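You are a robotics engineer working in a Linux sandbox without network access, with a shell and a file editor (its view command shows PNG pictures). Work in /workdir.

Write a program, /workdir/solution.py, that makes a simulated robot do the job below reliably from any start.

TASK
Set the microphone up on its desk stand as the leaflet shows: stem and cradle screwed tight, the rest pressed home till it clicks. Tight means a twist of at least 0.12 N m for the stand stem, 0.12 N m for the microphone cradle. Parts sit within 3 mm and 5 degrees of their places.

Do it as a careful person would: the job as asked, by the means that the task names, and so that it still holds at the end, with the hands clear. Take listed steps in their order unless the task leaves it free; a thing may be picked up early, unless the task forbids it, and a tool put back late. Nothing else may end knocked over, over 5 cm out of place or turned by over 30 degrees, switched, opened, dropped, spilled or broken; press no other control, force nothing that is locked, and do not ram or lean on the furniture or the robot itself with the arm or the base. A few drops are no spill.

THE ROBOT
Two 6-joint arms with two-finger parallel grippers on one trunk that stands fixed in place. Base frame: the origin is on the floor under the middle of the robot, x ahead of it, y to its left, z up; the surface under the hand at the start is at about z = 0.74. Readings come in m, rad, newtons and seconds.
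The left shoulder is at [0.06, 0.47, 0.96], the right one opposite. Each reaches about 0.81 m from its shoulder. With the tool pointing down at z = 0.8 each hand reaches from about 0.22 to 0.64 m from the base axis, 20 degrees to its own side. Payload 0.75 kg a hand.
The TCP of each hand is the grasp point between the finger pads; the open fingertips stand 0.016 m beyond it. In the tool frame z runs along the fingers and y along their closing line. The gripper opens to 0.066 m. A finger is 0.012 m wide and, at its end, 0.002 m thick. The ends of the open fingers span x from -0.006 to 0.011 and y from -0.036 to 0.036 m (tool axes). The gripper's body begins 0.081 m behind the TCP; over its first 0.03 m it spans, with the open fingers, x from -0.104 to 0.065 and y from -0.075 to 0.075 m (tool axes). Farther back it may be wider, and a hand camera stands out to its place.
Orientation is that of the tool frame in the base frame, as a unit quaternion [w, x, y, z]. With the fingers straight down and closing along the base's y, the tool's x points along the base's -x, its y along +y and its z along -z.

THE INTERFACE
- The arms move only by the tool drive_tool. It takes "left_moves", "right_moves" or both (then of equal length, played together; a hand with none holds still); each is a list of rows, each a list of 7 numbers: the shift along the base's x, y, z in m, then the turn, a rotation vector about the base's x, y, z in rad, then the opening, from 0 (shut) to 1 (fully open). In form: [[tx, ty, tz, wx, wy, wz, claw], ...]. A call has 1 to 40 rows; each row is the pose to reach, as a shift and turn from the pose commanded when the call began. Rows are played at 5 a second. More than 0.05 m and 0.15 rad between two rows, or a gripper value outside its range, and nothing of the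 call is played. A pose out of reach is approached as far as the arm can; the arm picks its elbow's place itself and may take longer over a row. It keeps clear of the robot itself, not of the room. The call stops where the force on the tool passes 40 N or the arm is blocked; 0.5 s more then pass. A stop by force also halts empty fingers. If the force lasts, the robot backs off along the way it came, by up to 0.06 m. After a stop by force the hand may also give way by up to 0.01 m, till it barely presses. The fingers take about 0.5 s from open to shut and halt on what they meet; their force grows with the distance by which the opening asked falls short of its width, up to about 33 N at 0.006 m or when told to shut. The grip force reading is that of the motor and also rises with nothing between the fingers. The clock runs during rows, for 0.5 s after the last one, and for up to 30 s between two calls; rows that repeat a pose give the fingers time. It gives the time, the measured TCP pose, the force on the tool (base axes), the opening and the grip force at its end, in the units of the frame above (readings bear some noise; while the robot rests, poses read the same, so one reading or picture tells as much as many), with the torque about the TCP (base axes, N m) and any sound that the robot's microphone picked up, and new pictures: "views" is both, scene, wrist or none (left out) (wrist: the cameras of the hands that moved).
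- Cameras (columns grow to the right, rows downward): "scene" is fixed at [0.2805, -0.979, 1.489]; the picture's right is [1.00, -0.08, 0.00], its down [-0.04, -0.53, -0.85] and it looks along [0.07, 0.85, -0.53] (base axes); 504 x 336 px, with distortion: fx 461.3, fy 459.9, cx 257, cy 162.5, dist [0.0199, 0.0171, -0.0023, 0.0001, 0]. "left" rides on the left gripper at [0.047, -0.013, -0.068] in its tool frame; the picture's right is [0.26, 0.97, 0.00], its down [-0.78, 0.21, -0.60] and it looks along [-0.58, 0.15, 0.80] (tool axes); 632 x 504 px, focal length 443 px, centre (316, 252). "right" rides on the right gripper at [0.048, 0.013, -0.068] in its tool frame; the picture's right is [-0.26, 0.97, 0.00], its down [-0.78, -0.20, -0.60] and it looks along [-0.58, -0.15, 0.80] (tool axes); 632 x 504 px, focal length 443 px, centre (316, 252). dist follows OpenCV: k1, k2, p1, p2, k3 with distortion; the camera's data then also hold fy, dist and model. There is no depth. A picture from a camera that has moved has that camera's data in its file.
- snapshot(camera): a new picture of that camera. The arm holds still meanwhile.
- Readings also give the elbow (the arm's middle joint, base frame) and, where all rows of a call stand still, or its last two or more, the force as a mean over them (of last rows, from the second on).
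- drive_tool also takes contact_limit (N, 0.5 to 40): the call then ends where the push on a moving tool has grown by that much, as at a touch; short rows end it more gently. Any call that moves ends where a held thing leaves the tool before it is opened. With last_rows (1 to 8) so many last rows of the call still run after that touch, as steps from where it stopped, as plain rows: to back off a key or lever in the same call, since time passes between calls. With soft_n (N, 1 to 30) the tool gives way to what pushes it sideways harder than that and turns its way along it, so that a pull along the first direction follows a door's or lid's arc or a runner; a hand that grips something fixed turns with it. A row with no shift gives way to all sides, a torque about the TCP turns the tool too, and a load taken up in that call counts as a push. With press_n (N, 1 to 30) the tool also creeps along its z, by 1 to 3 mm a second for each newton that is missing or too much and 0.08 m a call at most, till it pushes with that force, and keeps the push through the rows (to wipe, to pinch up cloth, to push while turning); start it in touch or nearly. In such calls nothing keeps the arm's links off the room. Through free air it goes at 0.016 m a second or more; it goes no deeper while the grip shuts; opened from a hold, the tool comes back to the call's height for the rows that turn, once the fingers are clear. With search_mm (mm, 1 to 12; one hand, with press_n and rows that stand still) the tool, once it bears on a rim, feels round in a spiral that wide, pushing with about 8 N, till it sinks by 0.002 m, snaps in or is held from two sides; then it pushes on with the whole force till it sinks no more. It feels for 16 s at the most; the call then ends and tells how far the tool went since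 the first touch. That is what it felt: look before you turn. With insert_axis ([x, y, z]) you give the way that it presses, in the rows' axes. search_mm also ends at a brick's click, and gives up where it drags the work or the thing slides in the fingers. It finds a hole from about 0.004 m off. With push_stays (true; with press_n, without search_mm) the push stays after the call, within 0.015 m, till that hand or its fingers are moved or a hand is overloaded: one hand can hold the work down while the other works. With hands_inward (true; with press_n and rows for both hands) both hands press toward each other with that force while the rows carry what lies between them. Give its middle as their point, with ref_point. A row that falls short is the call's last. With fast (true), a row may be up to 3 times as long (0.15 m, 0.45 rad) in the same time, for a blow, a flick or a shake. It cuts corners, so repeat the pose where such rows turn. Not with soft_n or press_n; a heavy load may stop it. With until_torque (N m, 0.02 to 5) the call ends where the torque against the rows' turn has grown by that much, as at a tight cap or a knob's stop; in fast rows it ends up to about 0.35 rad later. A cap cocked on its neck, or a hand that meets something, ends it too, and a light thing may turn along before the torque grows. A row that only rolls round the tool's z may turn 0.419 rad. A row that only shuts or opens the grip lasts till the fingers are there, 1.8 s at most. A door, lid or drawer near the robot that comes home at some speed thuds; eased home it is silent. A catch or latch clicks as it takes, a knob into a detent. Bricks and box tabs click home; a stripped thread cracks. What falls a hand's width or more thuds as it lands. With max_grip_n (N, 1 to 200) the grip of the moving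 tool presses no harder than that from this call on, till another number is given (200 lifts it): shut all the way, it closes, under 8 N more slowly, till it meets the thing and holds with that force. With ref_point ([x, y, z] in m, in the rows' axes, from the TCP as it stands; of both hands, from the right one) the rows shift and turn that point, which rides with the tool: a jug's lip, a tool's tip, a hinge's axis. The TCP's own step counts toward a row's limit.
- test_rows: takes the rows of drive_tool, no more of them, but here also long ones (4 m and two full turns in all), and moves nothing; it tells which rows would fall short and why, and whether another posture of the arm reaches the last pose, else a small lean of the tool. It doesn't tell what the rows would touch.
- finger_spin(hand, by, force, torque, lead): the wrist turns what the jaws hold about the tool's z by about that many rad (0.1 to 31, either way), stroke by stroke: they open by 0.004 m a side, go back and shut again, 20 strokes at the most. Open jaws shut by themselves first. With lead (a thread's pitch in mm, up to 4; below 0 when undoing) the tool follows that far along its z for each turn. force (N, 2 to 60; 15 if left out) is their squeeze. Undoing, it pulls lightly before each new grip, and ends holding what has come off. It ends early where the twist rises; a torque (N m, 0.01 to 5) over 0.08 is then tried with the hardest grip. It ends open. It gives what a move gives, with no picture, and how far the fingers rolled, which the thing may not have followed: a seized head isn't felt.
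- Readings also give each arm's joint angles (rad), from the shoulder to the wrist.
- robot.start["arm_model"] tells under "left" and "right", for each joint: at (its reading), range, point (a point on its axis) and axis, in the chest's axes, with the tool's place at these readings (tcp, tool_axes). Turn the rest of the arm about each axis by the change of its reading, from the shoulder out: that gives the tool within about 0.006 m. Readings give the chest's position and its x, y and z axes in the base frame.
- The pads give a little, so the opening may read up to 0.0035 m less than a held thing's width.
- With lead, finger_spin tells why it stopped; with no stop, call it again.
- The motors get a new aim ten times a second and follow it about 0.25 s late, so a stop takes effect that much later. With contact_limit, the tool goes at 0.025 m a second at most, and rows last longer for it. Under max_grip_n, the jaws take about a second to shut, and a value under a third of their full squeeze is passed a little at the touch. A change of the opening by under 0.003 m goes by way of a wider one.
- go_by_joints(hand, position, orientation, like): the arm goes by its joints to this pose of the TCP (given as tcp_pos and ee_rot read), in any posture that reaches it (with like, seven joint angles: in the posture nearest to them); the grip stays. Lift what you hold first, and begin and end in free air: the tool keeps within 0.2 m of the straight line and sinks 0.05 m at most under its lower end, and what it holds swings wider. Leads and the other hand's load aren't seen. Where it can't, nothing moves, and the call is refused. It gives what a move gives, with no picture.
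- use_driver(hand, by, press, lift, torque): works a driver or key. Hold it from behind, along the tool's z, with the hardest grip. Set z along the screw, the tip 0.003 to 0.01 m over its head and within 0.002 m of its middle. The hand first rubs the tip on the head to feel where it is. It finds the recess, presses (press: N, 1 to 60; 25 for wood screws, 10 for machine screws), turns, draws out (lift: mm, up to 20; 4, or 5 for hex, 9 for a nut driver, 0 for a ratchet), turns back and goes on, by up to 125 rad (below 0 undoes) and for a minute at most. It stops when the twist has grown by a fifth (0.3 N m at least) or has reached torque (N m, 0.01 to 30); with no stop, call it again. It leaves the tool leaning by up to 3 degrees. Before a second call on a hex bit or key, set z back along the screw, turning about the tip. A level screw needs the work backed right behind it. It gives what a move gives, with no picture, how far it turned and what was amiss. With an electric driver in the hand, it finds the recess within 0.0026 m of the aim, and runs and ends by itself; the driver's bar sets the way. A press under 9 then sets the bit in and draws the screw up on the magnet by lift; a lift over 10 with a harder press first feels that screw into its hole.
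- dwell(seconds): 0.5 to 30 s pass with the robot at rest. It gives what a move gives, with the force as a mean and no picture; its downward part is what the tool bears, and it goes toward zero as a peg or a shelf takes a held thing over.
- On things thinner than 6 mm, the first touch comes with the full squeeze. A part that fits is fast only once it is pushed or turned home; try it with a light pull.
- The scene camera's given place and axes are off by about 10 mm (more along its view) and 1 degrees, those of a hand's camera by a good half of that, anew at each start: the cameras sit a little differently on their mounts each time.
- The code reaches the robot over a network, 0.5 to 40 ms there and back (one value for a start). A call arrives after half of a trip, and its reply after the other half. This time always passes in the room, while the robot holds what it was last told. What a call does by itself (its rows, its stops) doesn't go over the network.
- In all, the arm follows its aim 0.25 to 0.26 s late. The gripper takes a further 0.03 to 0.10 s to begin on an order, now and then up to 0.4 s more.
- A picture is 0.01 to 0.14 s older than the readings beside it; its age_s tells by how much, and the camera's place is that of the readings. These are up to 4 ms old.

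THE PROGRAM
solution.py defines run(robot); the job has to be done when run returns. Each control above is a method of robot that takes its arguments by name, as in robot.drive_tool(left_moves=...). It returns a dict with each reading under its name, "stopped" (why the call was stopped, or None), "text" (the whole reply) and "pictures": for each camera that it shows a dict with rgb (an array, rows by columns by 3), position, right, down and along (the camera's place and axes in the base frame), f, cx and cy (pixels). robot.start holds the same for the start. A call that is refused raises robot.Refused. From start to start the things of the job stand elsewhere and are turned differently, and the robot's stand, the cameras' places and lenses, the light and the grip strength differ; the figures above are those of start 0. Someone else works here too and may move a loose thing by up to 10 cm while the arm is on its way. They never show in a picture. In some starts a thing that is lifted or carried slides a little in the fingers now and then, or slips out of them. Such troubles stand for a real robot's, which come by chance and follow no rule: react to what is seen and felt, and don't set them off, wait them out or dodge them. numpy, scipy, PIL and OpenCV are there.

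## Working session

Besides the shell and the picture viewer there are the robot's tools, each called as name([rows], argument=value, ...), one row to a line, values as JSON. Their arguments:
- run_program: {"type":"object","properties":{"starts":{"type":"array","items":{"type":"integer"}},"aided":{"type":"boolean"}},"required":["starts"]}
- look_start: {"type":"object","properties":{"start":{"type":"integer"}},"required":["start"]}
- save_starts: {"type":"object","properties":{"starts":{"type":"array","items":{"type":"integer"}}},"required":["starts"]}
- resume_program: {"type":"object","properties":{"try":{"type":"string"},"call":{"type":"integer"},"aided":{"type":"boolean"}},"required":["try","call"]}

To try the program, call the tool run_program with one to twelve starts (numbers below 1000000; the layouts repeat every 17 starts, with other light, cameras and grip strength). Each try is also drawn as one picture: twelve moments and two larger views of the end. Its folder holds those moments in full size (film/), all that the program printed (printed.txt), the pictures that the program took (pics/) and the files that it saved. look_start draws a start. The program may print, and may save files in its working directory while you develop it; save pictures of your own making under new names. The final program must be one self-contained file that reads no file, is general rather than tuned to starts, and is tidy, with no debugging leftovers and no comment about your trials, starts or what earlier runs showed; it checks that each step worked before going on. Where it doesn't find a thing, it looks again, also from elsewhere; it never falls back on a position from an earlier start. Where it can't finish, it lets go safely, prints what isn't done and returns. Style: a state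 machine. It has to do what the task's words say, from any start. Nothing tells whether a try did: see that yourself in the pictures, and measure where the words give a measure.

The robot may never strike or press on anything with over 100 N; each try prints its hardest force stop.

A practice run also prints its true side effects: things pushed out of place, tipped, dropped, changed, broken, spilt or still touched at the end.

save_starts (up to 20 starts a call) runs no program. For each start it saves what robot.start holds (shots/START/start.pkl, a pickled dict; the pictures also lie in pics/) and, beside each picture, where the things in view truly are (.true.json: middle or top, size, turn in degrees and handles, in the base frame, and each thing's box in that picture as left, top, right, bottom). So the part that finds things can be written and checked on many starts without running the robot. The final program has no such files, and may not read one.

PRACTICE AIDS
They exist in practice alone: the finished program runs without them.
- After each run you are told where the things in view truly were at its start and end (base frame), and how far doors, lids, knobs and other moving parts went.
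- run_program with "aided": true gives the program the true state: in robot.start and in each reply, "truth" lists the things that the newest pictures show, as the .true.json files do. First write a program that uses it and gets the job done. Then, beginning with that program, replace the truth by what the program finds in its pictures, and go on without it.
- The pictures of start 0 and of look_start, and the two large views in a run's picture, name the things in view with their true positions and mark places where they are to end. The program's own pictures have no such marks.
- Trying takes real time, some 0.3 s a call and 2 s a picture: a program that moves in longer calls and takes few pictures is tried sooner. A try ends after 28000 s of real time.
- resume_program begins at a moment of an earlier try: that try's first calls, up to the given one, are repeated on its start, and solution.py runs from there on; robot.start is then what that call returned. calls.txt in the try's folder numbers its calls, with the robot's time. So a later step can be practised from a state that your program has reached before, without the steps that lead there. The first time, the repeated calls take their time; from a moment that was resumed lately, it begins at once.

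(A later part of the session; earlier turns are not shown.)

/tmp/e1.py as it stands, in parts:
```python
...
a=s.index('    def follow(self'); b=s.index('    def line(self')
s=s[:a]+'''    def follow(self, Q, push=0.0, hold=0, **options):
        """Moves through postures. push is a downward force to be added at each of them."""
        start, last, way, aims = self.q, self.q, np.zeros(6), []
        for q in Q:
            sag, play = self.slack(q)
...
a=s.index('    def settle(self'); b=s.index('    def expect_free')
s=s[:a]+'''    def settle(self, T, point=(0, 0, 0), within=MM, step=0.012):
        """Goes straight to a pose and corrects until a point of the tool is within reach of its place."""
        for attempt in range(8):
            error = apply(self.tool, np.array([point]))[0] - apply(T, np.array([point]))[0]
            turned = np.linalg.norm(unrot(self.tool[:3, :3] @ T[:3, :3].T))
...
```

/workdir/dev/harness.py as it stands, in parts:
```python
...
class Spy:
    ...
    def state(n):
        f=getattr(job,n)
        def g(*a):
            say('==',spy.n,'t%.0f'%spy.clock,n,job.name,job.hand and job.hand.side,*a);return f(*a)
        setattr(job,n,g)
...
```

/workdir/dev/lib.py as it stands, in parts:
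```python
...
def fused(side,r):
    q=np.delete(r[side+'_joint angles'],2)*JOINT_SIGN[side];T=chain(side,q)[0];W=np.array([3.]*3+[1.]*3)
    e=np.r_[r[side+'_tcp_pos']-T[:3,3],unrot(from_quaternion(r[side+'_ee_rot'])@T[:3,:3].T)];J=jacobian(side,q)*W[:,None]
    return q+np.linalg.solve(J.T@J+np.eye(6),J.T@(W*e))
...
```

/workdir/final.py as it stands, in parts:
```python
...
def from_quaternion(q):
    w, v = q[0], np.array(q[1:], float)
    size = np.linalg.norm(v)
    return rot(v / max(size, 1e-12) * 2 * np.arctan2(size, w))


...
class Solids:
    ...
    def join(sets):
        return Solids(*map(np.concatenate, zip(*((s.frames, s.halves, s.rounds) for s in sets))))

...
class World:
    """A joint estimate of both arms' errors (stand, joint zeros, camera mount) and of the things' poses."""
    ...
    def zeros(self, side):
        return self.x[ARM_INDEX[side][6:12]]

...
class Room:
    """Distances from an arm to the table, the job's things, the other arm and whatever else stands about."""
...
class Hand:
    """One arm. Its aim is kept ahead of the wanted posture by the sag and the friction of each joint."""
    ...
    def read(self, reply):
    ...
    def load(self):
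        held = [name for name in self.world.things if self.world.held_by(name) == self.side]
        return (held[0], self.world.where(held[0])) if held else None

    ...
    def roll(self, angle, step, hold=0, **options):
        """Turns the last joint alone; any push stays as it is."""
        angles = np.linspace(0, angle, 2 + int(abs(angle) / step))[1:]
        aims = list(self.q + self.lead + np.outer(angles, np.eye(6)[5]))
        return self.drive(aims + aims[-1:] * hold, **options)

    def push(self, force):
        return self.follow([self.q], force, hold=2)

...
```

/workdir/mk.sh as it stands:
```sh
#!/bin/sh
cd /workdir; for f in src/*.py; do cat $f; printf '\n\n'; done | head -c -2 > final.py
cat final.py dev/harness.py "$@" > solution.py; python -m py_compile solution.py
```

View /workdir/m1.png

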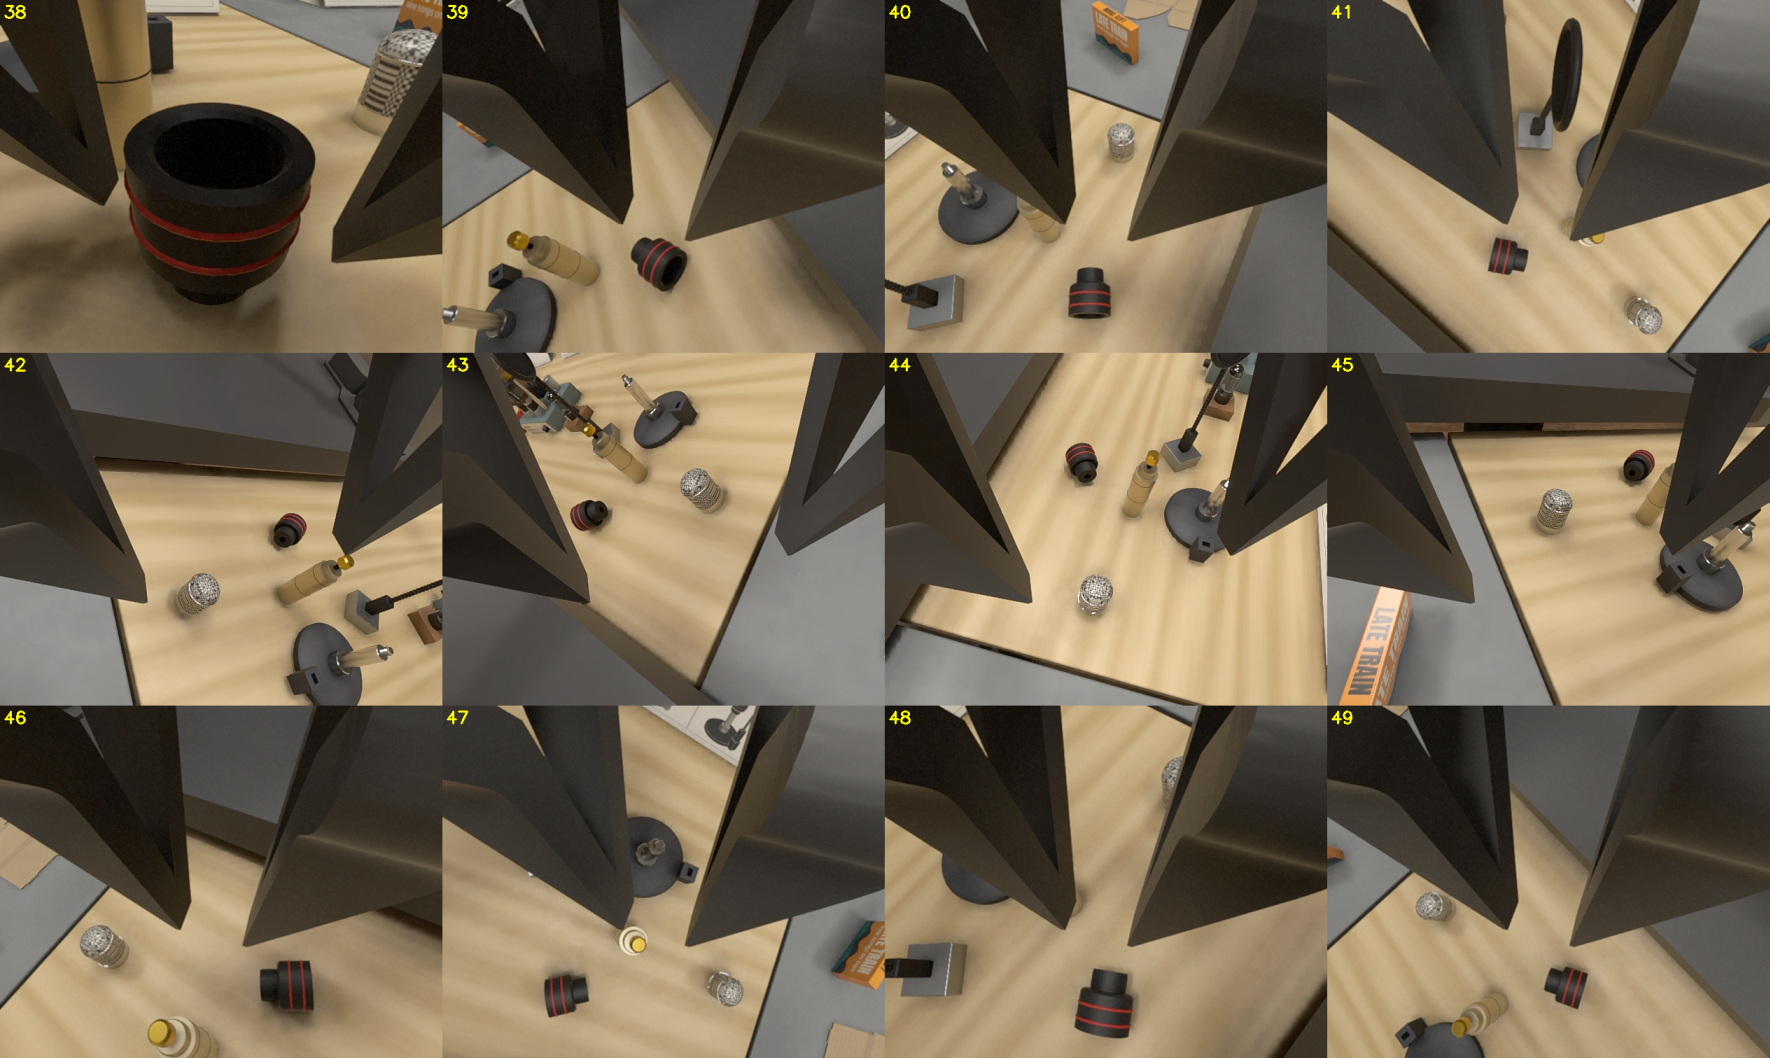

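```bash
cd /workdir && export OMP_NUM_THREADS=1 OPENBLAS_NUM_THREADS=1; cp -r src bak/src_d; cp final.py bak/final_037.py; python - <<'E'
exec(open('/workdir/dev/lib.py').read())
for run in ('036_start11','037_start17','037_start18','037_start20'):
    d=pickle.load(open('runs/%s/state.pkl'%run,'rb'));last={};out=[]
    for i,(n,k,r) in enumerate(d['log']):
        if n!='drive_tool': continue
        side='left' if 'left_moves' in k else 'right';R=from_quaternion(r[side+'_ee_rot']);tw=-np.array(r[side+'_wrist_torque'])@R[:,2]
        q6=fused(side,r)[5];dq=q6-last.get(side,q6);last[side]=q6
        if 'until_torque' in k: out.append(('run' if not r['stopped'] else 'stop%d'%(i+1),tw))
        elif dq<-1.5 and np.abs(np.array(k[side+'_moves'])[:,:3]).max()<.001: out.append(('back',tw))
    print(run,'run',np.array([t for a,t in out if a=='run']).round(2),'\n back',np.array([t for a,t in out if a=='back']).round(2),[a for a,t in out if a[0]=='s'])
E
cat > dev/y1.py <<'E'
def run(robot):
    spy=Spy(robot);w=World();room=Room(w)
    side=SIDE;h=Hand(spy,side,w,room);h.claw=0;h.push(10)
    def truth():
        spy.snapshot(camera='scene');spy.snapshot(camera=side)
        return ' '.join('%s %s %s'%(n,spy.truth[n]['yaw'],spy.truth[n]['centre'][2]) for n in('base','stem','cradle') if n in spy.truth)
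    print(h.q[5].round(2),truth())
    h.roll(FIRST,.1);print(h.q[5].round(2),round(h.twist,2),truth())
    for sign,count in ((1,9),(-1,5)):
        for i in range(count):
            tw=[]
            for j in range(4): r=h.roll(sign*.04,.1,hold=3);tw.append(round(float(h.twist),2))
            print(h.q[5].round(2),tw,'Fz',h.force[2],truth(),r.get('heard'))
SIDE,FIRST='left',.75
E
./mk.sh dev/y1.py; sed -n 144,150p runs/037_start17/calls.txt; grep -B4 -A1 "! 148" runs/037_start17/log.txt | cut -c1-150
```

```text
036_start11 run [ 0.06  0.09  0.11  0.08  0.05  0.06  0.03  0.07  0.06  0.04  0.06  0.06  0.02 -0.    0.1   0.07] 
 back [-0.01  0.03 -0.01 -0.02 -0.02 -0.02 -0.02 -0.02 -0.03 -0.   -0.02  0.02 -0.03  0.02  0.02 -0.  ] ['stop152', 'stop284']
037_start17 run [ 0.09  0.07  0.06  0.02  0.05  0.04 -0.01  0.05  0.03  0.09  0.04  0.05  0.03  0.02  0.04  0.01] 
 back [-0.03  0.02  0.    0.01 -0.03  0.02 -0.03 -0.02 -0.04 -0.03  0.01  0.01 -0.03  0.03 -0.01 -0.04] ['stop148', 'stop267']
037_start18 run [0.02 0.02 0.04 0.05 0.05 0.05 0.07 0.02 0.06 0.05 0.   0.04 0.07 0.05 0.03 0.08] 
 back [ 0.02  0.   -0.04  0.02 -0.01 -0.02 -0.06 -0.05 -0.03  0.01 -0.05 -0.02  0.   -0.   -0.03 -0.02] ['stop138', 'stop267']
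037_start20 run [ 0.01  0.03 -0.   -0.02 -0.01  0.05  0.06  0.02  0.02  0.05  0.05  0.04  0.05  0.03  0.05  0.07 -0.02] 
 back [ 0.    0.01  0.01  0.01  0.02  0.02 -0.    0.01 -0.03 -0.01  0.01  0.02 -0.02 -0.04 -0.05  0.01  0.02] ['stop157', 'stop306']
144 264.4 s drive_tool
145 265.3 s drive_tool
146 266.4 s drive_tool
147 267.5 s drive_tool
148 272.9 s drive_tool
149 274.0 s drive_tool
150 275.3 s drive_tool
     grip w0.0270
     roll 2.90 q6 1.45 tw 0.050 Fz 13.9
  v35 c143 l stem q0.44/147 d[ 1.1  0.4 -0.4][ 0.  -0.1  0. ] base q0.70/49 d[-1.1 -0.5  0.2][0.  0.  0.1] off[-0.   0.1 -0.6] l0.2
     grip w0.0269
  ! 148 stopped in row 15 (left hand): the torque grew by the amount asked; the commanded pose is now the measured one None
     roll 2.90 q6 -0.08 tw -0.161 Fz 0.3
```

resume_program(try="037_start17", call=147, aided=true)

```text
start 17: the program ran to its end; ended at 345 s after 90 calls; force stops 0; side effects: mic base is still touched; mic stem is still touched; picture: runs/038_start17/film.png
truly, at the start (base frame, m): stand stem middle [0.481, 0.239, 0.78], turned -10.0 degrees; microphone cradle middle [0.312, -0.148, 0.763], turned 145.0 degrees; microphone body middle [0.344, -0.064, 0.799], turned 163.0 degrees; mesh grille middle [0.54, 0.063, 0.766], turned -33.0 degrees; pop shield middle [0.413, 0.164, 0.869], turned -58.0 degrees; stand base middle [0.44, 0.022, 0.758], turned -90.0 degrees; shield holder middle [0.413, 0.164, 0.752], turned -58.0 degrees; new valve middle [0.45, 0.32, 0.791], turned -90.0 degrees; cassette album middle [0.435, -0.335, 0.774], turned -22.0 degrees; valve holder middle [0.45, 0.32, 0.751], turned -90.0 degrees; valve guard middle [0.456, 0.495, 0.859], turned -90.0 degrees; milky valve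 middle [0.456, 0.469, 0.828], turned -90.0 degrees; preamp gain knob middle [0.413, 0.431, 0.764], turned to -140.0 degrees (shut -140.0, open 140.0); valve middle [0.456, 0.521, 0.828], turned -90.0 degrees
truly, at the end (base frame, m): stand stem middle [0.438, 0.034, 0.801], turned 158.0 degrees; microphone body middle [0.344, -0.064, 0.799], turned 163.0 degrees; mesh grille middle [0.54, 0.063, 0.766], turned -33.0 degrees; pop shield middle [0.413, 0.164, 0.869], turned -58.0 degrees; stand base middle [0.438, 0.026, 0.758], turned -90.0 degrees; shield holder middle [0.413, 0.164, 0.752], turned -58.0 degrees; new valve middle [0.45, 0.32, 0.791], turned -90.0 degrees; valve holder middle [0.45, 0.32, 0.751], turned -90.0 degrees; leaflet middle [0.742, 0.033, 0.873], turned -82.0 degrees; cassette album middle [0.435, -0.335, 0.774], turned -22.0 degrees; brown mailer left outer wall middle [0.265, -0.454, 0.741], turned to -0.0 degrees (shut 90.0, open 0.0); brown mailer left back ear middle [0.358, -0.47, 0.741], turned to 0.0 degrees (shut 90.0, open 0.0); brown mailer middle [0.265, -0.58, 0.741], turned -90.0 degrees; brown mailer back wall middle [0.359, -0.58, 0.741], turned to -0.0 degrees (shut 90.0, open 0.0); brown mailer left lid wing middle [0.451, -0.475, 0.741], turned to 0.0 degrees (shut 90.0, open 0.0); thumb nut middle [0.456, 0.427, 0.892], turned -90.0 degrees
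truly, parts that move: preamp gain knob turns from -140 (shut) to 140 (open) degrees: -140 at the start, -140 to -140 on the way, -140 at the end; brown mailer left lid wing turns from 90 (shut) to 0 (open) degrees: 0 at the start, 0 to 0 on the way, 0 at the end; brown mailer left outer wall turns from 90 (shut) to 0 (open) degrees: -0 at the start, -0 to -0 on the way, -0 at the end; brown mailer left back ear turns from 90 (shut) to 0 (open) degrees: 0 at the start, 0 to 0 on the way, 0 at the end; brown mailer back wall turns from 90 (shut) to 0 (open) degrees: -0 at the start, -0 to -0 on the way, -0 at the end
-1.44 base -90.0 0.758 stem -158.0 0.801 cradle 145.0 0.763
-0.74 0.22 base -90.0 0.758 stem 168.0 0.801 cradle 145.0 0.763
-0.58 [0.21, 0.26, 0.27, 0.32] Fz 26.0 base -90.0 0.758 stem 159.0 0.801 cradle 145.0 0.763 None
-0.44 [0.26, 0.34, 0.28, 0.38] Fz 29.3 base -90.0 0.758 stem 150.0 0.801 cradle 145.0 0.763 None
-0.28 [0.31, 0.28, 0.41, 0.35] Fz 29.0 base -90.0 0.758 stem 141.0 0.801 cradle 145.0 0.763 None
-0.13 [0.38, 0.49, 0.4, 0.48] Fz 29.1 base -90.0 0.758 stem 133.0 0.801 cradle 145.0 0.763 None
0.01 [0.46, 0.54, 0.59, 0.64] Fz 30.4 base -90.0 0.758 stem 125.0 0.801 cradle 145.0 0.763 None
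0.18 [0.64, 0.64, 0.52, 0.53] Fz 29.1 base -90.0 0.758 stem 116.0 0.801 cradle 145.0 0.763 None
0.33 [0.72, 0.7, 0.62, 0.57] Fz 29.8 base -91.0 0.758 stem 115.0 0.801 cradle 145.0 0.763 None
0.51 [0.53, 0.5, 0.54, 0.42] Fz 26.8 base -91.0 0.758 stem 115.0 0.801 cradle 145.0 0.763 None
0.69 [0.34, 0.29, 0.15, 0.28] Fz 26.7 base -91.0 0.758 stem 115.0 0.801 cradle 145.0 0.763 None
0.62 [-0.06, -0.37, -0.49, -0.56] Fz 26.6 base -90.0 0.758 stem 118.0 0.801 cradle 145.0 0.763 None
0.44 [-0.43, -0.44, -0.35, -0.32] Fz 21.6 base -90.0 0.758 stem 128.0 0.801 cradle 145.0 0.763 None
0.26 [-0.38, -0.29, -0.2, -0.2] Fz 22.5 base -90.0 0.758 stem 139.0 0.801 cradle 145.0 0.763 None
0.09 [-0.2, -0.09, -0.07, -0.13] Fz 22.3 base -90.0 0.758 stem 149.0 0.801 cradle 145.0 0.763 None
-0.07 [-0.13, -0.04, -0.07, -0.14] Fz 20.3 base -90.0 0.758 stem 158.0 0.801 cradle 145.0 0.763 None
```

```bash
cd /workdir && cat > dev/y1.py <<'E'
def run(robot):
    spy=Spy(robot);w=World();room=Room(w)
    side=SIDE;h=Hand(spy,side,w,room);h.claw=0;h.lead=np.zeros(6);h.push(10)
    def truth():
        spy.snapshot(camera='scene');spy.snapshot(camera=side)
        return ' '.join('%s %s %s'%(n,spy.truth[n]['yaw'],spy.truth[n]['centre'][:2]*(n=='base')) for n in('base','stem','cradle') if n in spy.truth)
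    print(h.q[5].round(2),truth())
    for sign,count in ((1,8),(-1,9)):
        for i in range(count):
            tw=[]
            for j in range(3): r=h.roll(sign*.04,.1,hold=3);tw.append(round(float(h.twist),2))
            print(h.q[5].round(2),tw,'Fz',h.force[2],truth(),r.get('heard'))
SIDE='left'
E
./mk.sh dev/y1.py
```

```text
(no output)
```

resume_program(try="037_start18", call=267, aided=true)

```text
start 18: the program ran to its end; ended at 530 s after 88 calls; force stops 0; side effects: mic cradle is still touched; picture: runs/039_start18/film.png
truly, at the start (base frame, m): stand stem middle [0.409, 0.164, 0.78], turned 84.0 degrees; microphone cradle middle [0.286, 0.028, 0.763], turned 50.0 degrees; microphone body middle [0.293, -0.108, 0.799], turned 72.0 degrees; mesh grille middle [0.528, 0.168, 0.766], turned 5.0 degrees; pop shield middle [0.578, 0.093, 0.869], turned -68.0 degrees; stand base middle [0.44, 0.022, 0.758], turned -90.0 degrees; thumb nut middle [0.456, 0.427, 0.892], turned -90.0 degrees; cassette album middle [0.435, -0.335, 0.774], turned -22.0 degrees; new valve middle [0.45, 0.32, 0.791], turned -90.0 degrees; brown mailer left inner wall middle [0.265, -0.373, 0.741], turned to 0.0 degrees (shut 90.0, open 0.0); valve guard middle [0.456, 0.495, 0.859], turned -90.0 degrees; valve holder middle [0.45, 0.32, 0.751], turned -90.0 degrees; milky valve middle [0.456, 0.469, 0.828], turned -90.0 degrees; shield holder middle [0.578, 0.093, 0.752], turned -68.0 degrees; preamp gain knob middle [0.413, 0.431, 0.764], turned to -140.0 degrees (shut -140.0, open 140.0); brown mailer left wall top middle [0.265, -0.413, 0.741], turned to 0.0 degrees (shut 90.0, open 0.0)
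truly, at the end (base frame, m): stand stem middle [0.438, 0.039, 0.801], turned 97.0 degrees; microphone cradle middle [0.438, 0.039, 0.854], turned 100.0 degrees; microphone body middle [0.293, -0.108, 0.799], turned 72.0 degrees; mesh grille middle [0.528, 0.168, 0.766], turned 5.0 degrees; pop shield middle [0.578, 0.093, 0.869], turned -68.0 degrees; stand base middle [0.438, 0.031, 0.758], turned -90.0 degrees; shield holder middle [0.578, 0.093, 0.752], turned -68.0 degrees; new valve middle [0.45, 0.32, 0.791], turned -90.0 degrees; valve holder middle [0.45, 0.32, 0.751], turned -90.0 degrees; leaflet middle [0.747, 0.034, 0.873], turned -89.0 degrees; brown mailer left outer wall middle [0.265, -0.454, 0.741], turned to -0.0 degrees (shut 90.0, open 0.0); brown mailer left back ear middle [0.358, -0.47, 0.741], turned to 0.0 degrees (shut 90.0, open 0.0); brown mailer left inner wall middle [0.265, -0.373, 0.741], turned to 0.0 degrees (shut 90.0, open 0.0); brown mailer middle [0.265, -0.58, 0.741], turned -90.0 degrees; thumb nut middle [0.456, 0.427, 0.892], turned -90.0 degrees; cassette album middle [0.435, -0.335, 0.774], turned -22.0 degrees
truly, parts that move: brown mailer left inner wall turns from 90 (shut) to 0 (open) degrees: 0 at the start, 0 to 0 on the way, 0 at the end; preamp gain knob turns from -140 (shut) to 140 (open) degrees: -140 at the start, -140 to -140 on the way, -140 at the end; brown mailer left wall top turns from 90 (shut) to 0 (open) degrees: 0 at the start, 0 to 0 on the way, 0 at the end; brown mailer left lid wing turns from 90 (shut) to 0 (open) degrees: 0 at the start, 0 to 0 on the way, 0 at the end; brown mailer left back ear turns from 90 (shut) to 0 (open) degrees: 0 at the start, 0 to 0 on the way, 0 at the end;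 brown mailer lid turns from 90 (shut) to 0 (open) degrees: -0 at the start, -0 to -0 on the way, -0 at the end; brown mailer tuck flap turns from 90 (shut) to 0 (open) degrees: -0 at the start, -0 to -0 on the way, -0 at the end; brown mailer back wall turns from 90 (shut) to 0 (open) degrees: -0 at the start, -0 to -0 on the way, -0 at the end
0.61 base -87.0 [0.437, 0.03] stem 114.0 [] cradle 80.0 []
0.7 [0.1, 0.1, 0.13] Fz 4.4 base -87.0 [0.437, 0.03] stem 112.0 [] cradle 75.0 [] None
0.82 [0.17, 0.17, 0.17] Fz 8.4 base -87.0 [0.437, 0.03] stem 109.0 [] cradle 69.0 [] None
0.94 [0.2, 0.2, 0.24] Fz 8.3 base -87.0 [0.437, 0.03] stem 106.0 [] cradle 62.0 [] None
1.05 [0.18, 0.17, 0.23] Fz 3.2 base -87.0 [0.437, 0.03] stem 102.0 [] cradle 56.0 [] None
1.17 [0.22, 0.21, 0.24] Fz 10.8 base -87.0 [0.437, 0.03] stem 99.0 [] cradle 49.0 [] None
1.3 [0.2, 0.37, 0.18] Fz 3.3 base -90.0 [0.438, 0.032] stem 94.0 [] cradle 43.0 [] None
1.42 [0.35, 0.17, 0.24] Fz 9.1 base -90.0 [0.438, 0.032] stem 94.0 [] cradle 42.0 [] None
1.51 [0.43, 0.45, 0.5] Fz 9.1 base -90.0 [0.438, 0.032] stem 94.0 [] cradle 42.0 [] None
1.48 [0.21, -0.18, -0.26] Fz 6.8 base -90.0 [0.438, 0.032] stem 94.0 [] cradle 44.0 [] None
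1.35 [-0.23, -0.27, -0.24] Fz 9.0 base -90.0 [0.438, 0.032] stem 96.0 [] cradle 51.0 [] None
1.22 [-0.25, -0.23, -0.17] Fz 4.2 base -90.0 [0.438, 0.032] stem 96.0 [] cradle 58.0 [] None
1.1 [-0.16, -0.13, -0.13] Fz 9.5 base -90.0 [0.438, 0.031] stem 97.0 [] cradle 65.0 [] None
0.97 [-0.11, -0.13, -0.08] Fz 12.2 base -90.0 [0.438, 0.031] stem 97.0 [] cradle 72.0 [] None
0.85 [-0.0, -0.06, -0.06] Fz 5.4 base -90.0 [0.438, 0.031] stem 97.0 [] cradle 79.0 [] None
0.72 [-0.03, -0.05, -0.05] Fz 12.9 base -90.0 [0.438, 0.031] stem 97.0 [] cradle 86.0 [] None
0.6 [-0.08, -0.02, -0.07] Fz 8.6 base -90.0 [0.438, 0.031] stem 97.0 [] cradle 93.0 [] None
0.48 [-0.03, -0.04, -0.09] Fz 10.9 base -90.0 [0.438, 0.031] stem 97.0 [] cradle 100.0 [] None
```

```bash
cd /workdir && export OMP_NUM_THREADS=1; python mont.py m1.png 3 1 0 runs/037_start17/ov/0{77,79,81,83}.jpg runs/037_start18/ov/0{82,84}.jpg; cat mont.py | head -20
```

```text
import sys
from PIL import Image, ImageDraw
def mont(files,out,cols=3,scale=1.0,rot=0):
    ims=[Image.open(f).convert('RGB') for f in files]
    if rot: ims=[i.rotate(rot) for i in ims]
    w=int(max(i.width for i in ims)*scale);h=int(max(i.height for i in ims)*scale)
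    rows=(len(ims)+cols-1)//cols
    W=Image.new('RGB',(w*cols,h*rows))
    for k,(i,f) in enumerate(zip(ims,files)):
        i=i.resize((int(i.width*scale),int(i.height*scale)),Image.LANCZOS)
        ImageDraw.Draw(i).text((3,3),'/'.join(f.split('/')[-3:]),fill=(0,255,0))
        W.paste(i,(w*(k%cols),h*(k//cols)))
    W.save(out)
if __name__=='__main__':
    mont(sys.argv[5:],sys.argv[1],int(sys.argv[2]),float(sys.argv[3]),int(sys.argv[4]))
```

View /workdir/m1.png

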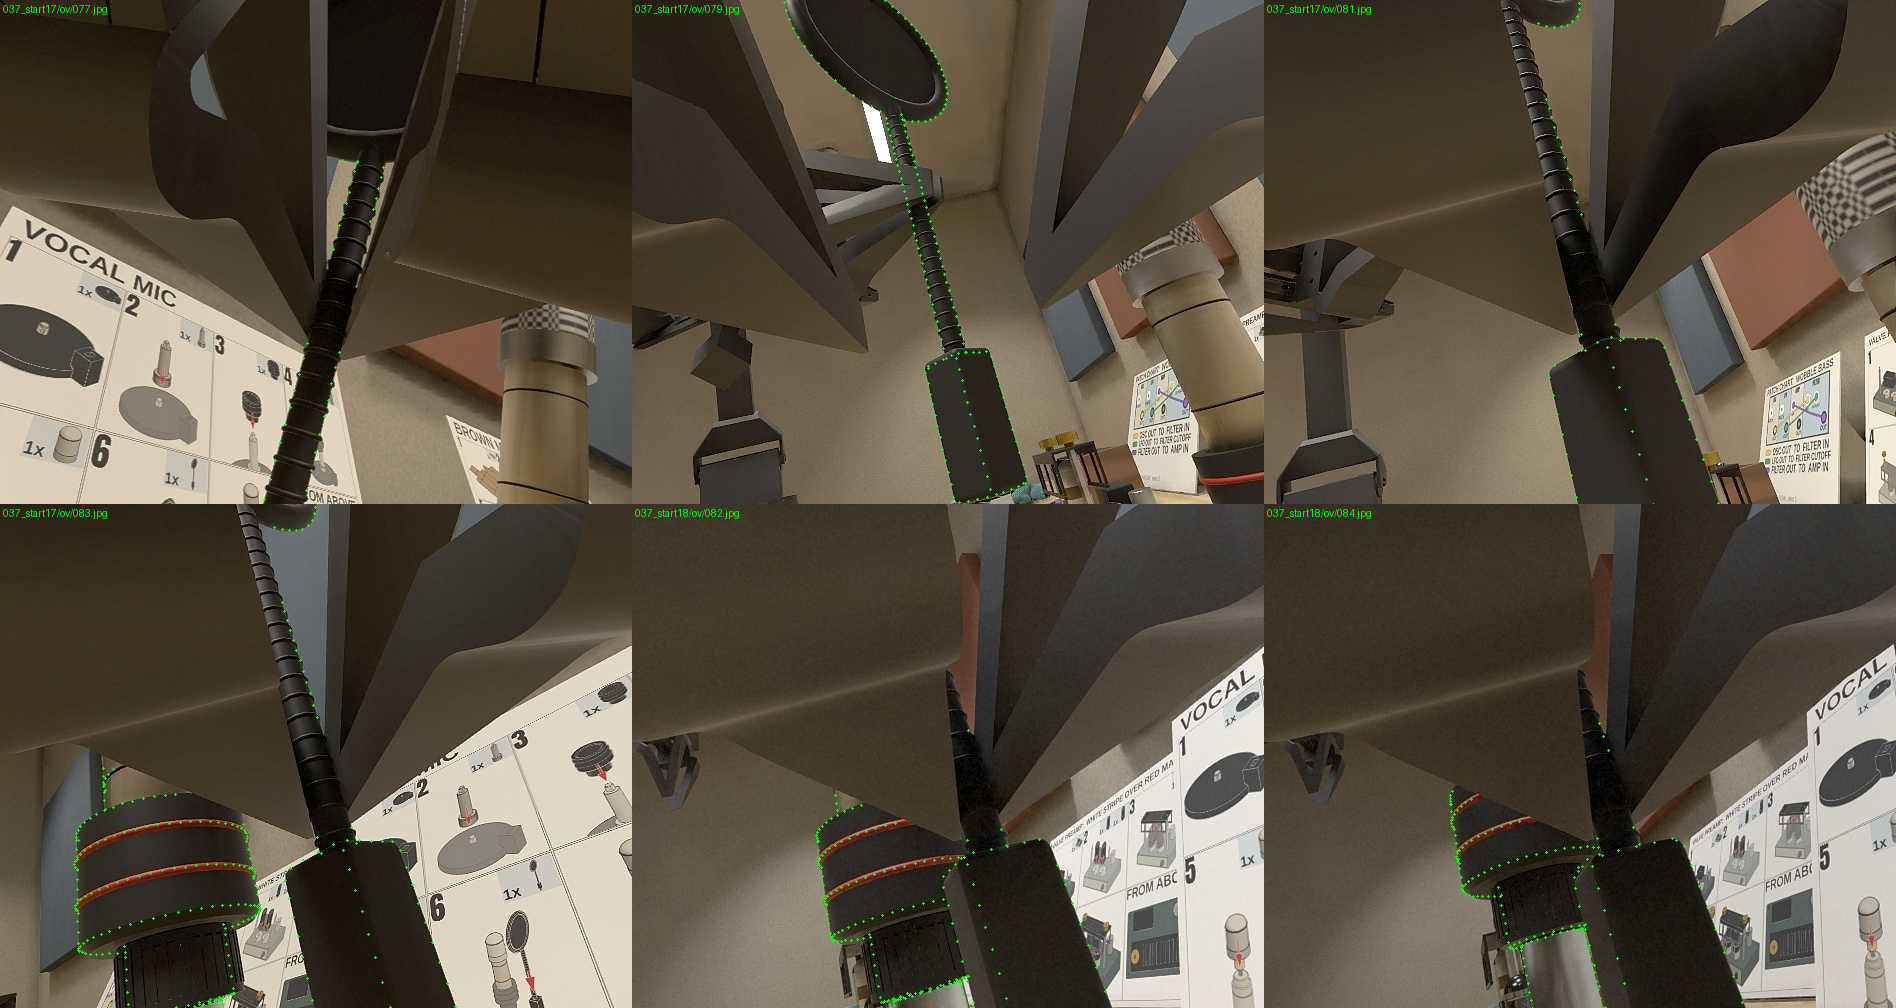

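```bash
cd /workdir && wc -l src/* && cat mk.sh && cat src/00_head* src/10_geom* src/20_arm* src/30_shapes*
```

```text
   16 src/00_head.py
  128 src/10_geom.py
   72 src/20_arm.py
  116 src/30_shapes.py
  166 src/40_picture.py
  332 src/50_world.py
  188 src/60_room.py
  211 src/70_hand.py
  165 src/72_scout.py
  205 src/74_plan.py
  306 src/80_job.py
 1905 total
#!/bin/sh
cd /workdir; for f in src/*.py; do cat $f; printf '\n\n'; done | head -c -2 > final.py
cat final.py dev/harness.py "$@" > solution.py; python -m py_compile solution.py
"""Sets the microphone up on its desk stand: stem, cradle, body, grille and pop shield, in that order.

The hand cameras find the parts by their outlines. The same pictures correct the arms' readings, and
every grasp and every joint is preceded by a close look. A state machine (class Job) runs the steps,
checks each one and goes back a step when a check fails.
"""
import copy
from dataclasses import dataclass

import cv2
import numpy as np
from scipy import ndimage

TABLE = 0.74
MM = 0.001
X, Y, Z = np.eye(3)
# ---------------------------------------------------------------- geometry

def rot(vector):
    return cv2.Rodrigues(np.array(vector, float))[0]


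def unrot(matrix):
    return cv2.Rodrigues(np.ascontiguousarray(matrix))[0].ravel()


def from_quaternion(q):
    w, v = q[0], np.array(q[1:], float)
    size = np.linalg.norm(v)
    return rot(v / max(size, 1e-12) * 2 * np.arctan2(size, w))


def spin(axis, angle):
    """Rotations about one coordinate axis, for any array of angles."""
    angle = np.asarray(angle, float)
    i, j = (axis + 1) % 3, (axis + 2) % 3
    R = np.zeros(angle.shape + (3, 3))
    R[..., axis, axis] = 1
    R[..., i, i] = R[..., j, j] = np.cos(angle)
    R[..., j, i] = np.sin(angle)
    R[..., i, j] = -R[..., j, i]
    return R


def pose(p=(0, 0, 0), R=np.eye(3)):
    p = np.asarray(p, float)
    T = np.zeros(np.broadcast_shapes(p.shape[:-1], R.shape[:-2]) + (4, 4))
    T[..., :3, :3], T[..., :3, 3], T[..., 3, 3] = R, p, 1
    return T


def inverse(T):
    back = np.swapaxes(T[..., :3, :3], -1, -2)
    return pose(-(back @ T[..., :3, 3:])[..., 0], back)


def shifted(T, shift):
    return pose(T[..., :3, 3] + shift, T[..., :3, :3])


def twist(x):
    return pose(x[:3], rot(x[3:]))


def untwist(T):
    return np.r_[T[:3, 3], unrot(T[:3, :3])]


def adjoint(T):
    A = np.zeros((6, 6))
    A[:3, :3] = A[3:, 3:] = T[:3, :3]
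    A[:3, 3:] = np.cross(T[:3, 3], T[:3, :3].T).T
    return A


def apply(T, points):
    return points @ np.swapaxes(T[..., :3, :3], -1, -2) + T[..., None, :3, 3]


def unit(v):
    return v / (np.linalg.norm(v, axis=-1, keepdims=True) + 1e-12)


def wrap(angle, period=2 * np.pi):
    return (angle + period / 2) % period - period / 2


def yaw_of(T):
    return np.arctan2(T[1, 0], T[0, 0])


def lean_of(T):
    return np.arccos(np.clip(T[..., 2, 2], -1, 1))


def pointing(heading, tilt, roll=0.0):
    """The tool's axes when it points down, leans by tilt toward heading and is rolled about its z."""
    return spin(2, heading) @ spin(1, -np.asarray(tilt)) @ np.diag([-1.0, 1.0, -1.0]) @ spin(2, roll)


def grid(*axes):
    return np.stack(np.meshgrid(*axes, indexing="ij"), -1).reshape(-1, len(axes))


class Solids:
    """A set of boxes and cylinders (round about their own z)."""

    def __init__(self, frames=(), halves=(), rounds=()):
        self.frames = np.array(frames, float).reshape(-1, 4, 4)
        self.halves = np.array(halves, float).reshape(-1, 3)
        self.rounds = np.array(rounds, bool)
        self.back = inverse(self.frames)

    @staticmethod
    def join(sets):
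        return Solids(*map(np.concatenate, zip(*((s.frames, s.halves, s.rounds) for s in sets))))

    def __add__(self, other):
        return Solids.join([self, other])

    def placed(self, T):
        return Solids(T @ self.frames, self.halves, self.rounds)

    def distance(self, points):
        if not len(self.frames):
            return np.ones(len(points))
        p = np.abs(apply(self.back.astype(np.float32), points.astype(np.float32)))
        p[self.rounds, :, 0] = np.hypot(p[self.rounds, :, 0], p[self.rounds, :, 1])
        p[self.rounds, :, 1] = 0
        p -= self.halves[:, None].astype(np.float32)
        return (np.linalg.norm(np.maximum(p, 0), axis=2) + np.minimum(p.max(2), 0)).min(0)

    def hides(self, eye, points):
        """Whether the line of sight to each point passes through a solid."""
        start = apply(self.back, eye[None])
        ray = apply(self.back, points) - start + 1e-12
        half = self.halves[:, None] - 0.35 * MM
        ends = (-half - start) / ray, (half - start) / ray
        enter, leave = np.minimum(*ends).max(2), np.maximum(*ends).min(2)
        a, b = (ray[..., :2] ** 2).sum(2), (ray[..., :2] * start[..., :2]).sum(2)
        root = np.sqrt(np.maximum(b * b - a * ((start[..., :2] ** 2).sum(2) - half[..., 0] ** 2), 0))
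        enter = np.where(self.rounds[:, None], np.maximum(enter, (-b - root) / a), enter)
        leave = np.where(self.rounds[:, None], np.minimum(leave, (-b + root) / a), leave)
        return ((enter < leave) & (enter < 1) & (leave > 0)).any(0)
# ---------------------------------------------------------------- the arm and its gripper

SHOULDER = {"left": np.array([0.06, 0.47, 0.96]), "right": np.array([0.06, -0.47, 0.96])}
JOINT_SIGN = {"left": np.array([-1, 1, 1, -1, 1, -1]), "right": np.ones(6)}
JOINT_AXIS = (2, 1, 1, 2, 1, 2)
LINKS = np.array([[0, 0, 0], [0.05955, 0, 0.3], [0, 0, 0.2], [0, 0, 0.1], [0, 0, 0.1047], [0, 0, 0.095]])
JOINT_LOW = np.array([-2.9, -1.7, 0.36, -2.0, -1.7, -2.93])
JOINT_HIGH = np.array([2.9, 1.18, 2.9, 2.0, 2.1, 2.93])
FULL_OPENING = 0.066


def chain(side, q):
    """The tool's pose and the joints' points and axes, for any array of joint angles."""
    R, p = np.eye(3), np.broadcast_to(SHOULDER[side], q.shape[:-1] + (3,))
    points, axes = [], []
    for j, axis in enumerate(JOINT_AXIS):
        R = R @ spin(axis, q[..., j])
        points.append(p)
        axes.append(R[..., axis])
        p = p + R @ LINKS[j]
    return pose(p, R), np.stack(points, -2), np.stack(axes, -2)


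def jacobian(side, q):
    T, points, axes = chain(side, q)
    return np.hstack([np.cross(axes, T[:3, 3] - points), axes]).T


def solve_joints(side, T, near=np.zeros(6)):
    """Joint angles for tool poses (nan out of reach), with the wrist flipped as it is nearer to near."""
    wrist = T[..., :3, 3] - LINKS[4:, 2].sum() * T[..., :3, 2] - SHOULDER[side]
    upper, fore = np.linalg.norm(LINKS[1]), LINKS[2:4, 2].sum()
    kink = np.arctan2(LINKS[1, 0], LINKS[1, 2])
    cosine = ((wrist ** 2).sum(-1) - upper ** 2 - fore ** 2) / (2 * upper * fore)
    bend = np.where(np.abs(cosine) <= 1, np.arccos(np.clip(cosine, -1, 1)), np.nan)
    q1 = np.arctan2(wrist[..., 1], wrist[..., 0])
    q2 = (np.arctan2(np.hypot(wrist[..., 0], wrist[..., 1]), wrist[..., 2]) - kink
          - np.arctan2(fore * np.sin(bend), upper + fore * np.cos(bend)))
    q3 = bend + kink
    M = np.swapaxes(spin(2, q1) @ spin(1, q2 + q3), -1, -2) @ T[..., :3, :3]
    q4, q5, q6 = np.arctan2(M[..., 1, 2], M[..., 0, 2]), lean_of(M), np.arctan2(M[..., 2, 1], -M[..., 2, 0])
    one = np.stack([q1, q2, q3, q4, q5, q6], -1)
    other = np.stack([q1, q2, q3, wrap(q4 + np.pi), -q5, wrap(q6 + np.pi)], -1)
    first = np.abs(one - near)[..., 3:5].sum(-1) <= np.abs(other - near)[..., 3:5].sum(-1)
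    return np.where(first[..., None], one, other)


def within_range(q):
    return ((q > JOINT_LOW) & (q < JOINT_HIGH)).all(-1)


def finger_corners(width, sign, root=-0.04):
    """One finger as a wedge in the tool's axes: four corners at its tip, four at z = root."""
    tip = np.array([[-1.1, -0.3, 15], [8.8, -0.3, 15], [8.8, 1.5, 15], [-1.1, 1.5, 15]]) * MM
    wide = np.array([[-20.7, 5.1, -40], [19.8, 5.1, -40], [19.8, 25.3, -40], [-20.7, 25.3, -40]]) * MM
    corners = np.vstack([tip, tip + (wide - tip) * (0.015 - root) / 0.055])
    return (corners + Y * width / 2) * [1, sign, 1]


def fingers_hide(width, eye, points):
    """Whether a finger lies between the eye and each point (tool axes)."""
    hidden = np.zeros(len(points), bool)
    for sign in (-1, 1):
        corners = finger_corners(width, sign, -0.062)
        a, b, c = corners[[[0, 4, 0, 1, 2, 3], [1, 5, 1, 2, 3, 0], [2, 6, 4, 5, 6, 7]]]
        normal = unit(np.cross(b - a, c - a))
        normal *= np.sign(((a - corners.mean(0)) * normal).sum(1))[:, None]
        slope = (points - eye) @ normal.T + 1e-12
        t = (((a - eye) * normal).sum(1) + 0.6 * MM) / slope
        enter, leave = np.where(slope < 0, t, -9).max(1), np.where(slope > 0, t, 9).min(1)
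        hidden |= (enter < leave) & (enter < 1) & (leave > 0)
    return hidden
# ---------------------------------------------------------------- the parts (sizes in mm, z up from the foot)

STEP, DARK_LINE, RED_LINE, MESH = range(4)


def along_line(a, b, spacing):
    count = max(2, int(np.linalg.norm(b - a) / spacing))
    return a + (np.arange(count)[:, None] + 0.5) / count * (b - a), np.tile(unit(b - a), (count, 1))


class Shape:
    """A part's solids, and the edges that it shows in a picture."""

    def __init__(self, spacing=2.5, silhouette=False):
        self.spacing, self.silhouette = spacing * MM, silhouette
        self.solids = Solids()
        self.edges, self.sides, self.cap, self.hoop = [], [], None, None

    @property
    def height(self):
        return (self.solids.frames[:, 2, 3] + (np.abs(self.solids.frames[:, 2, :3]) * self.solids.halves).sum(1)).max()

    def ring(self, r, z, kind=STEP):
        angle = np.linspace(0, 2 * np.pi, max(12, int(2 * np.pi * r * MM / self.spacing)), endpoint=False)
        axes = spin(2, angle)
        self.edges.append(((axes[..., 0] * r + Z * z) * MM, axes[..., 1], kind))
        return self

    def line(self, a, b):
        self.edges.append((*along_line(np.array(a) * MM, np.array(b) * MM, self.spacing), STEP))
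        return self

    def cylinder(self, r, low, high, rims=(True, True), kind=STEP):
        self.solids += Solids([pose(Z * (low + high) / 2 * MM)], np.array([r, r, (high - low) / 2]) * MM, [True])
        self.sides.append((r * MM, low * MM, high * MM, kind))
        for z, shown in zip((low, high), rims):
            if shown:
                self.ring(r, z, kind)
        return self

    def box(self, low, high):
        low, high = np.array(low), np.array(high)
        self.solids += Solids([pose((low + high) / 2 * MM)], (high - low) / 2 * MM, [False])
        for corner in grid(*zip(low, high)):
            for axis in np.flatnonzero(corner == low):
                self.line(corner, corner + np.eye(3)[axis] * (high - low))
        return self

    def dome(self, r, low, high):
        """A cap of mesh."""
        self.cap = np.array([r, r, high - low]) * MM, Z * low * MM
        for angle in (0.45, 0.8, 1.2):
            half = np.array([r * np.cos(angle)] * 2 + [(high - low) * np.sin(angle) / 2]) * MM
            self.solids += Solids([pose(Z * (low * MM + half[2]))], half, [True])
        return self

    def disc(self, r, tube, z):
        """An upright disc that faces along x, with a round rim."""
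        self.hoop = (r - tube) * MM, tube * MM, Z * z * MM
        self.solids += Solids([pose(Z * z * MM, spin(1, np.pi / 2))], np.array([r - 1, r - 1, tube / 2]) * MM, [True])
        return self

    def outline(self, eye):
        """Points on the edges that the eye can see, with their directions and kinds."""
        edges = list(self.edges)
        for r, low, high, kind in self.sides:
            for sign in (-1, 1):
                angle = np.arctan2(eye[1], eye[0]) + sign * np.arccos(min(1, r / np.hypot(*eye[:2])))
                foot = r * np.array([np.cos(angle), np.sin(angle), 0])
                edges.append((*along_line(foot + Z * low, foot + Z * high, self.spacing), kind))
        if self.cap:
            size, middle = self.cap
            far = np.linalg.norm((eye - middle) / size)
            toward = (eye - middle) / size / far
            across = unit(np.cross(Z, toward))
            over = np.cross(toward, across)
            angle = np.linspace(0.15, np.pi - 0.15, 20)[:, None]
            rim = toward / far + np.sqrt(max(0, 1 - far ** -2)) * (across * np.cos(angle) + over * np.sin(angle))
            edges.append((rim * size + middle, unit((over * np.cos(angle) - across * np.sin(angle)) * size), MESH))
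        if self.hoop:
            r, tube, middle = self.hoop
            axes = spin(0, np.linspace(0, 2 * np.pi, 60, endpoint=False))
            core, tangent = axes[..., 1] * r + middle, axes[..., 2]
            out = unit(np.cross(tangent, core - eye))
            edges.append((core + out * tube * np.sign((out * axes[..., 1]).sum(1))[:, None], tangent, STEP))
        points, tangents, kinds = zip(*edges)
        points, tangents, kinds = np.vstack(points), np.vstack(tangents), np.repeat(kinds, [len(p) for p in points])
        seen = ~self.solids.hides(eye, 2 * points - eye if self.silhouette else points)
        return points[seen], tangents[seen], kinds[seen]


def base_shape():
    shape = Shape(3.5).cylinder(55, 0, 12.4).cylinder(5, 20.1, 29.3).box((49.5, -10.7, 0), (70.9, 10.7, 35.1))
    hole = [(56.6, -5.4, 35.1), (63.6, -5.4, 35.1), (63.6, 5.4, 35.1), (56.6, 5.4, 35.1)]
    for i in range(4):
        shape.line(hole[i - 1], hole[i])
    return shape


SHAPES = {
    "disc": Shape(3.5, silhouette=True).cylinder(55, 0, 12.4),
    "base": base_shape(),
    "stem": (Shape(2).cylinder(14.15, 0, 15.4).cylinder(8.9, 15.4, 69.3).cylinder(4.6, 69.3, 78, (False, False))
             .cylinder(4, 78, 81, (False, True))),
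    "cradle": (Shape().cylinder(12, 0, 17.8, (True, False)).cylinder(21.9, 17.8, 45.8).ring(14.85, 45.8)
               .ring(22.4, 27.3, RED_LINE).ring(22.4, 38.3, RED_LINE)),
    "body": (Shape().cylinder(14.9, 0, 84.7).cylinder(11.8, 84.7, 94.8, (False, True))
             .cylinder(2.7, 94.8, 106.7, (False, False)).cylinder(7.85, 106.7, 117.5, (True, False))
             .ring(5.85, 118.75).ring(15.1, 39.65, DARK_LINE).ring(15.1, 73.7, DARK_LINE)),
    "grille": (Shape(2).cylinder(18.5, 0, 12.2, (True, False)).ring(18.5, 12.2, MESH)
               .cylinder(18, 12.2, 41.9, (False, False), MESH).dome(18, 41.9, 53.4)),
    "holder": Shape().box((-23.8, -23.8, 0), (23.8, 23.8, 23.8)),
    "rod": Shape().cylinder(8.5, 25, 63, (False, False)).cylinder(3.25, 63, 167, (False, False)),
    "shield": (Shape(3).box((-7.35, -7.7, 24.7), (7.35, 7.7, 62.8)).cylinder(3.25, 62.8, 167.4, (False, False))
               .disc(41.7, 3.1, 209.1)),
}
```

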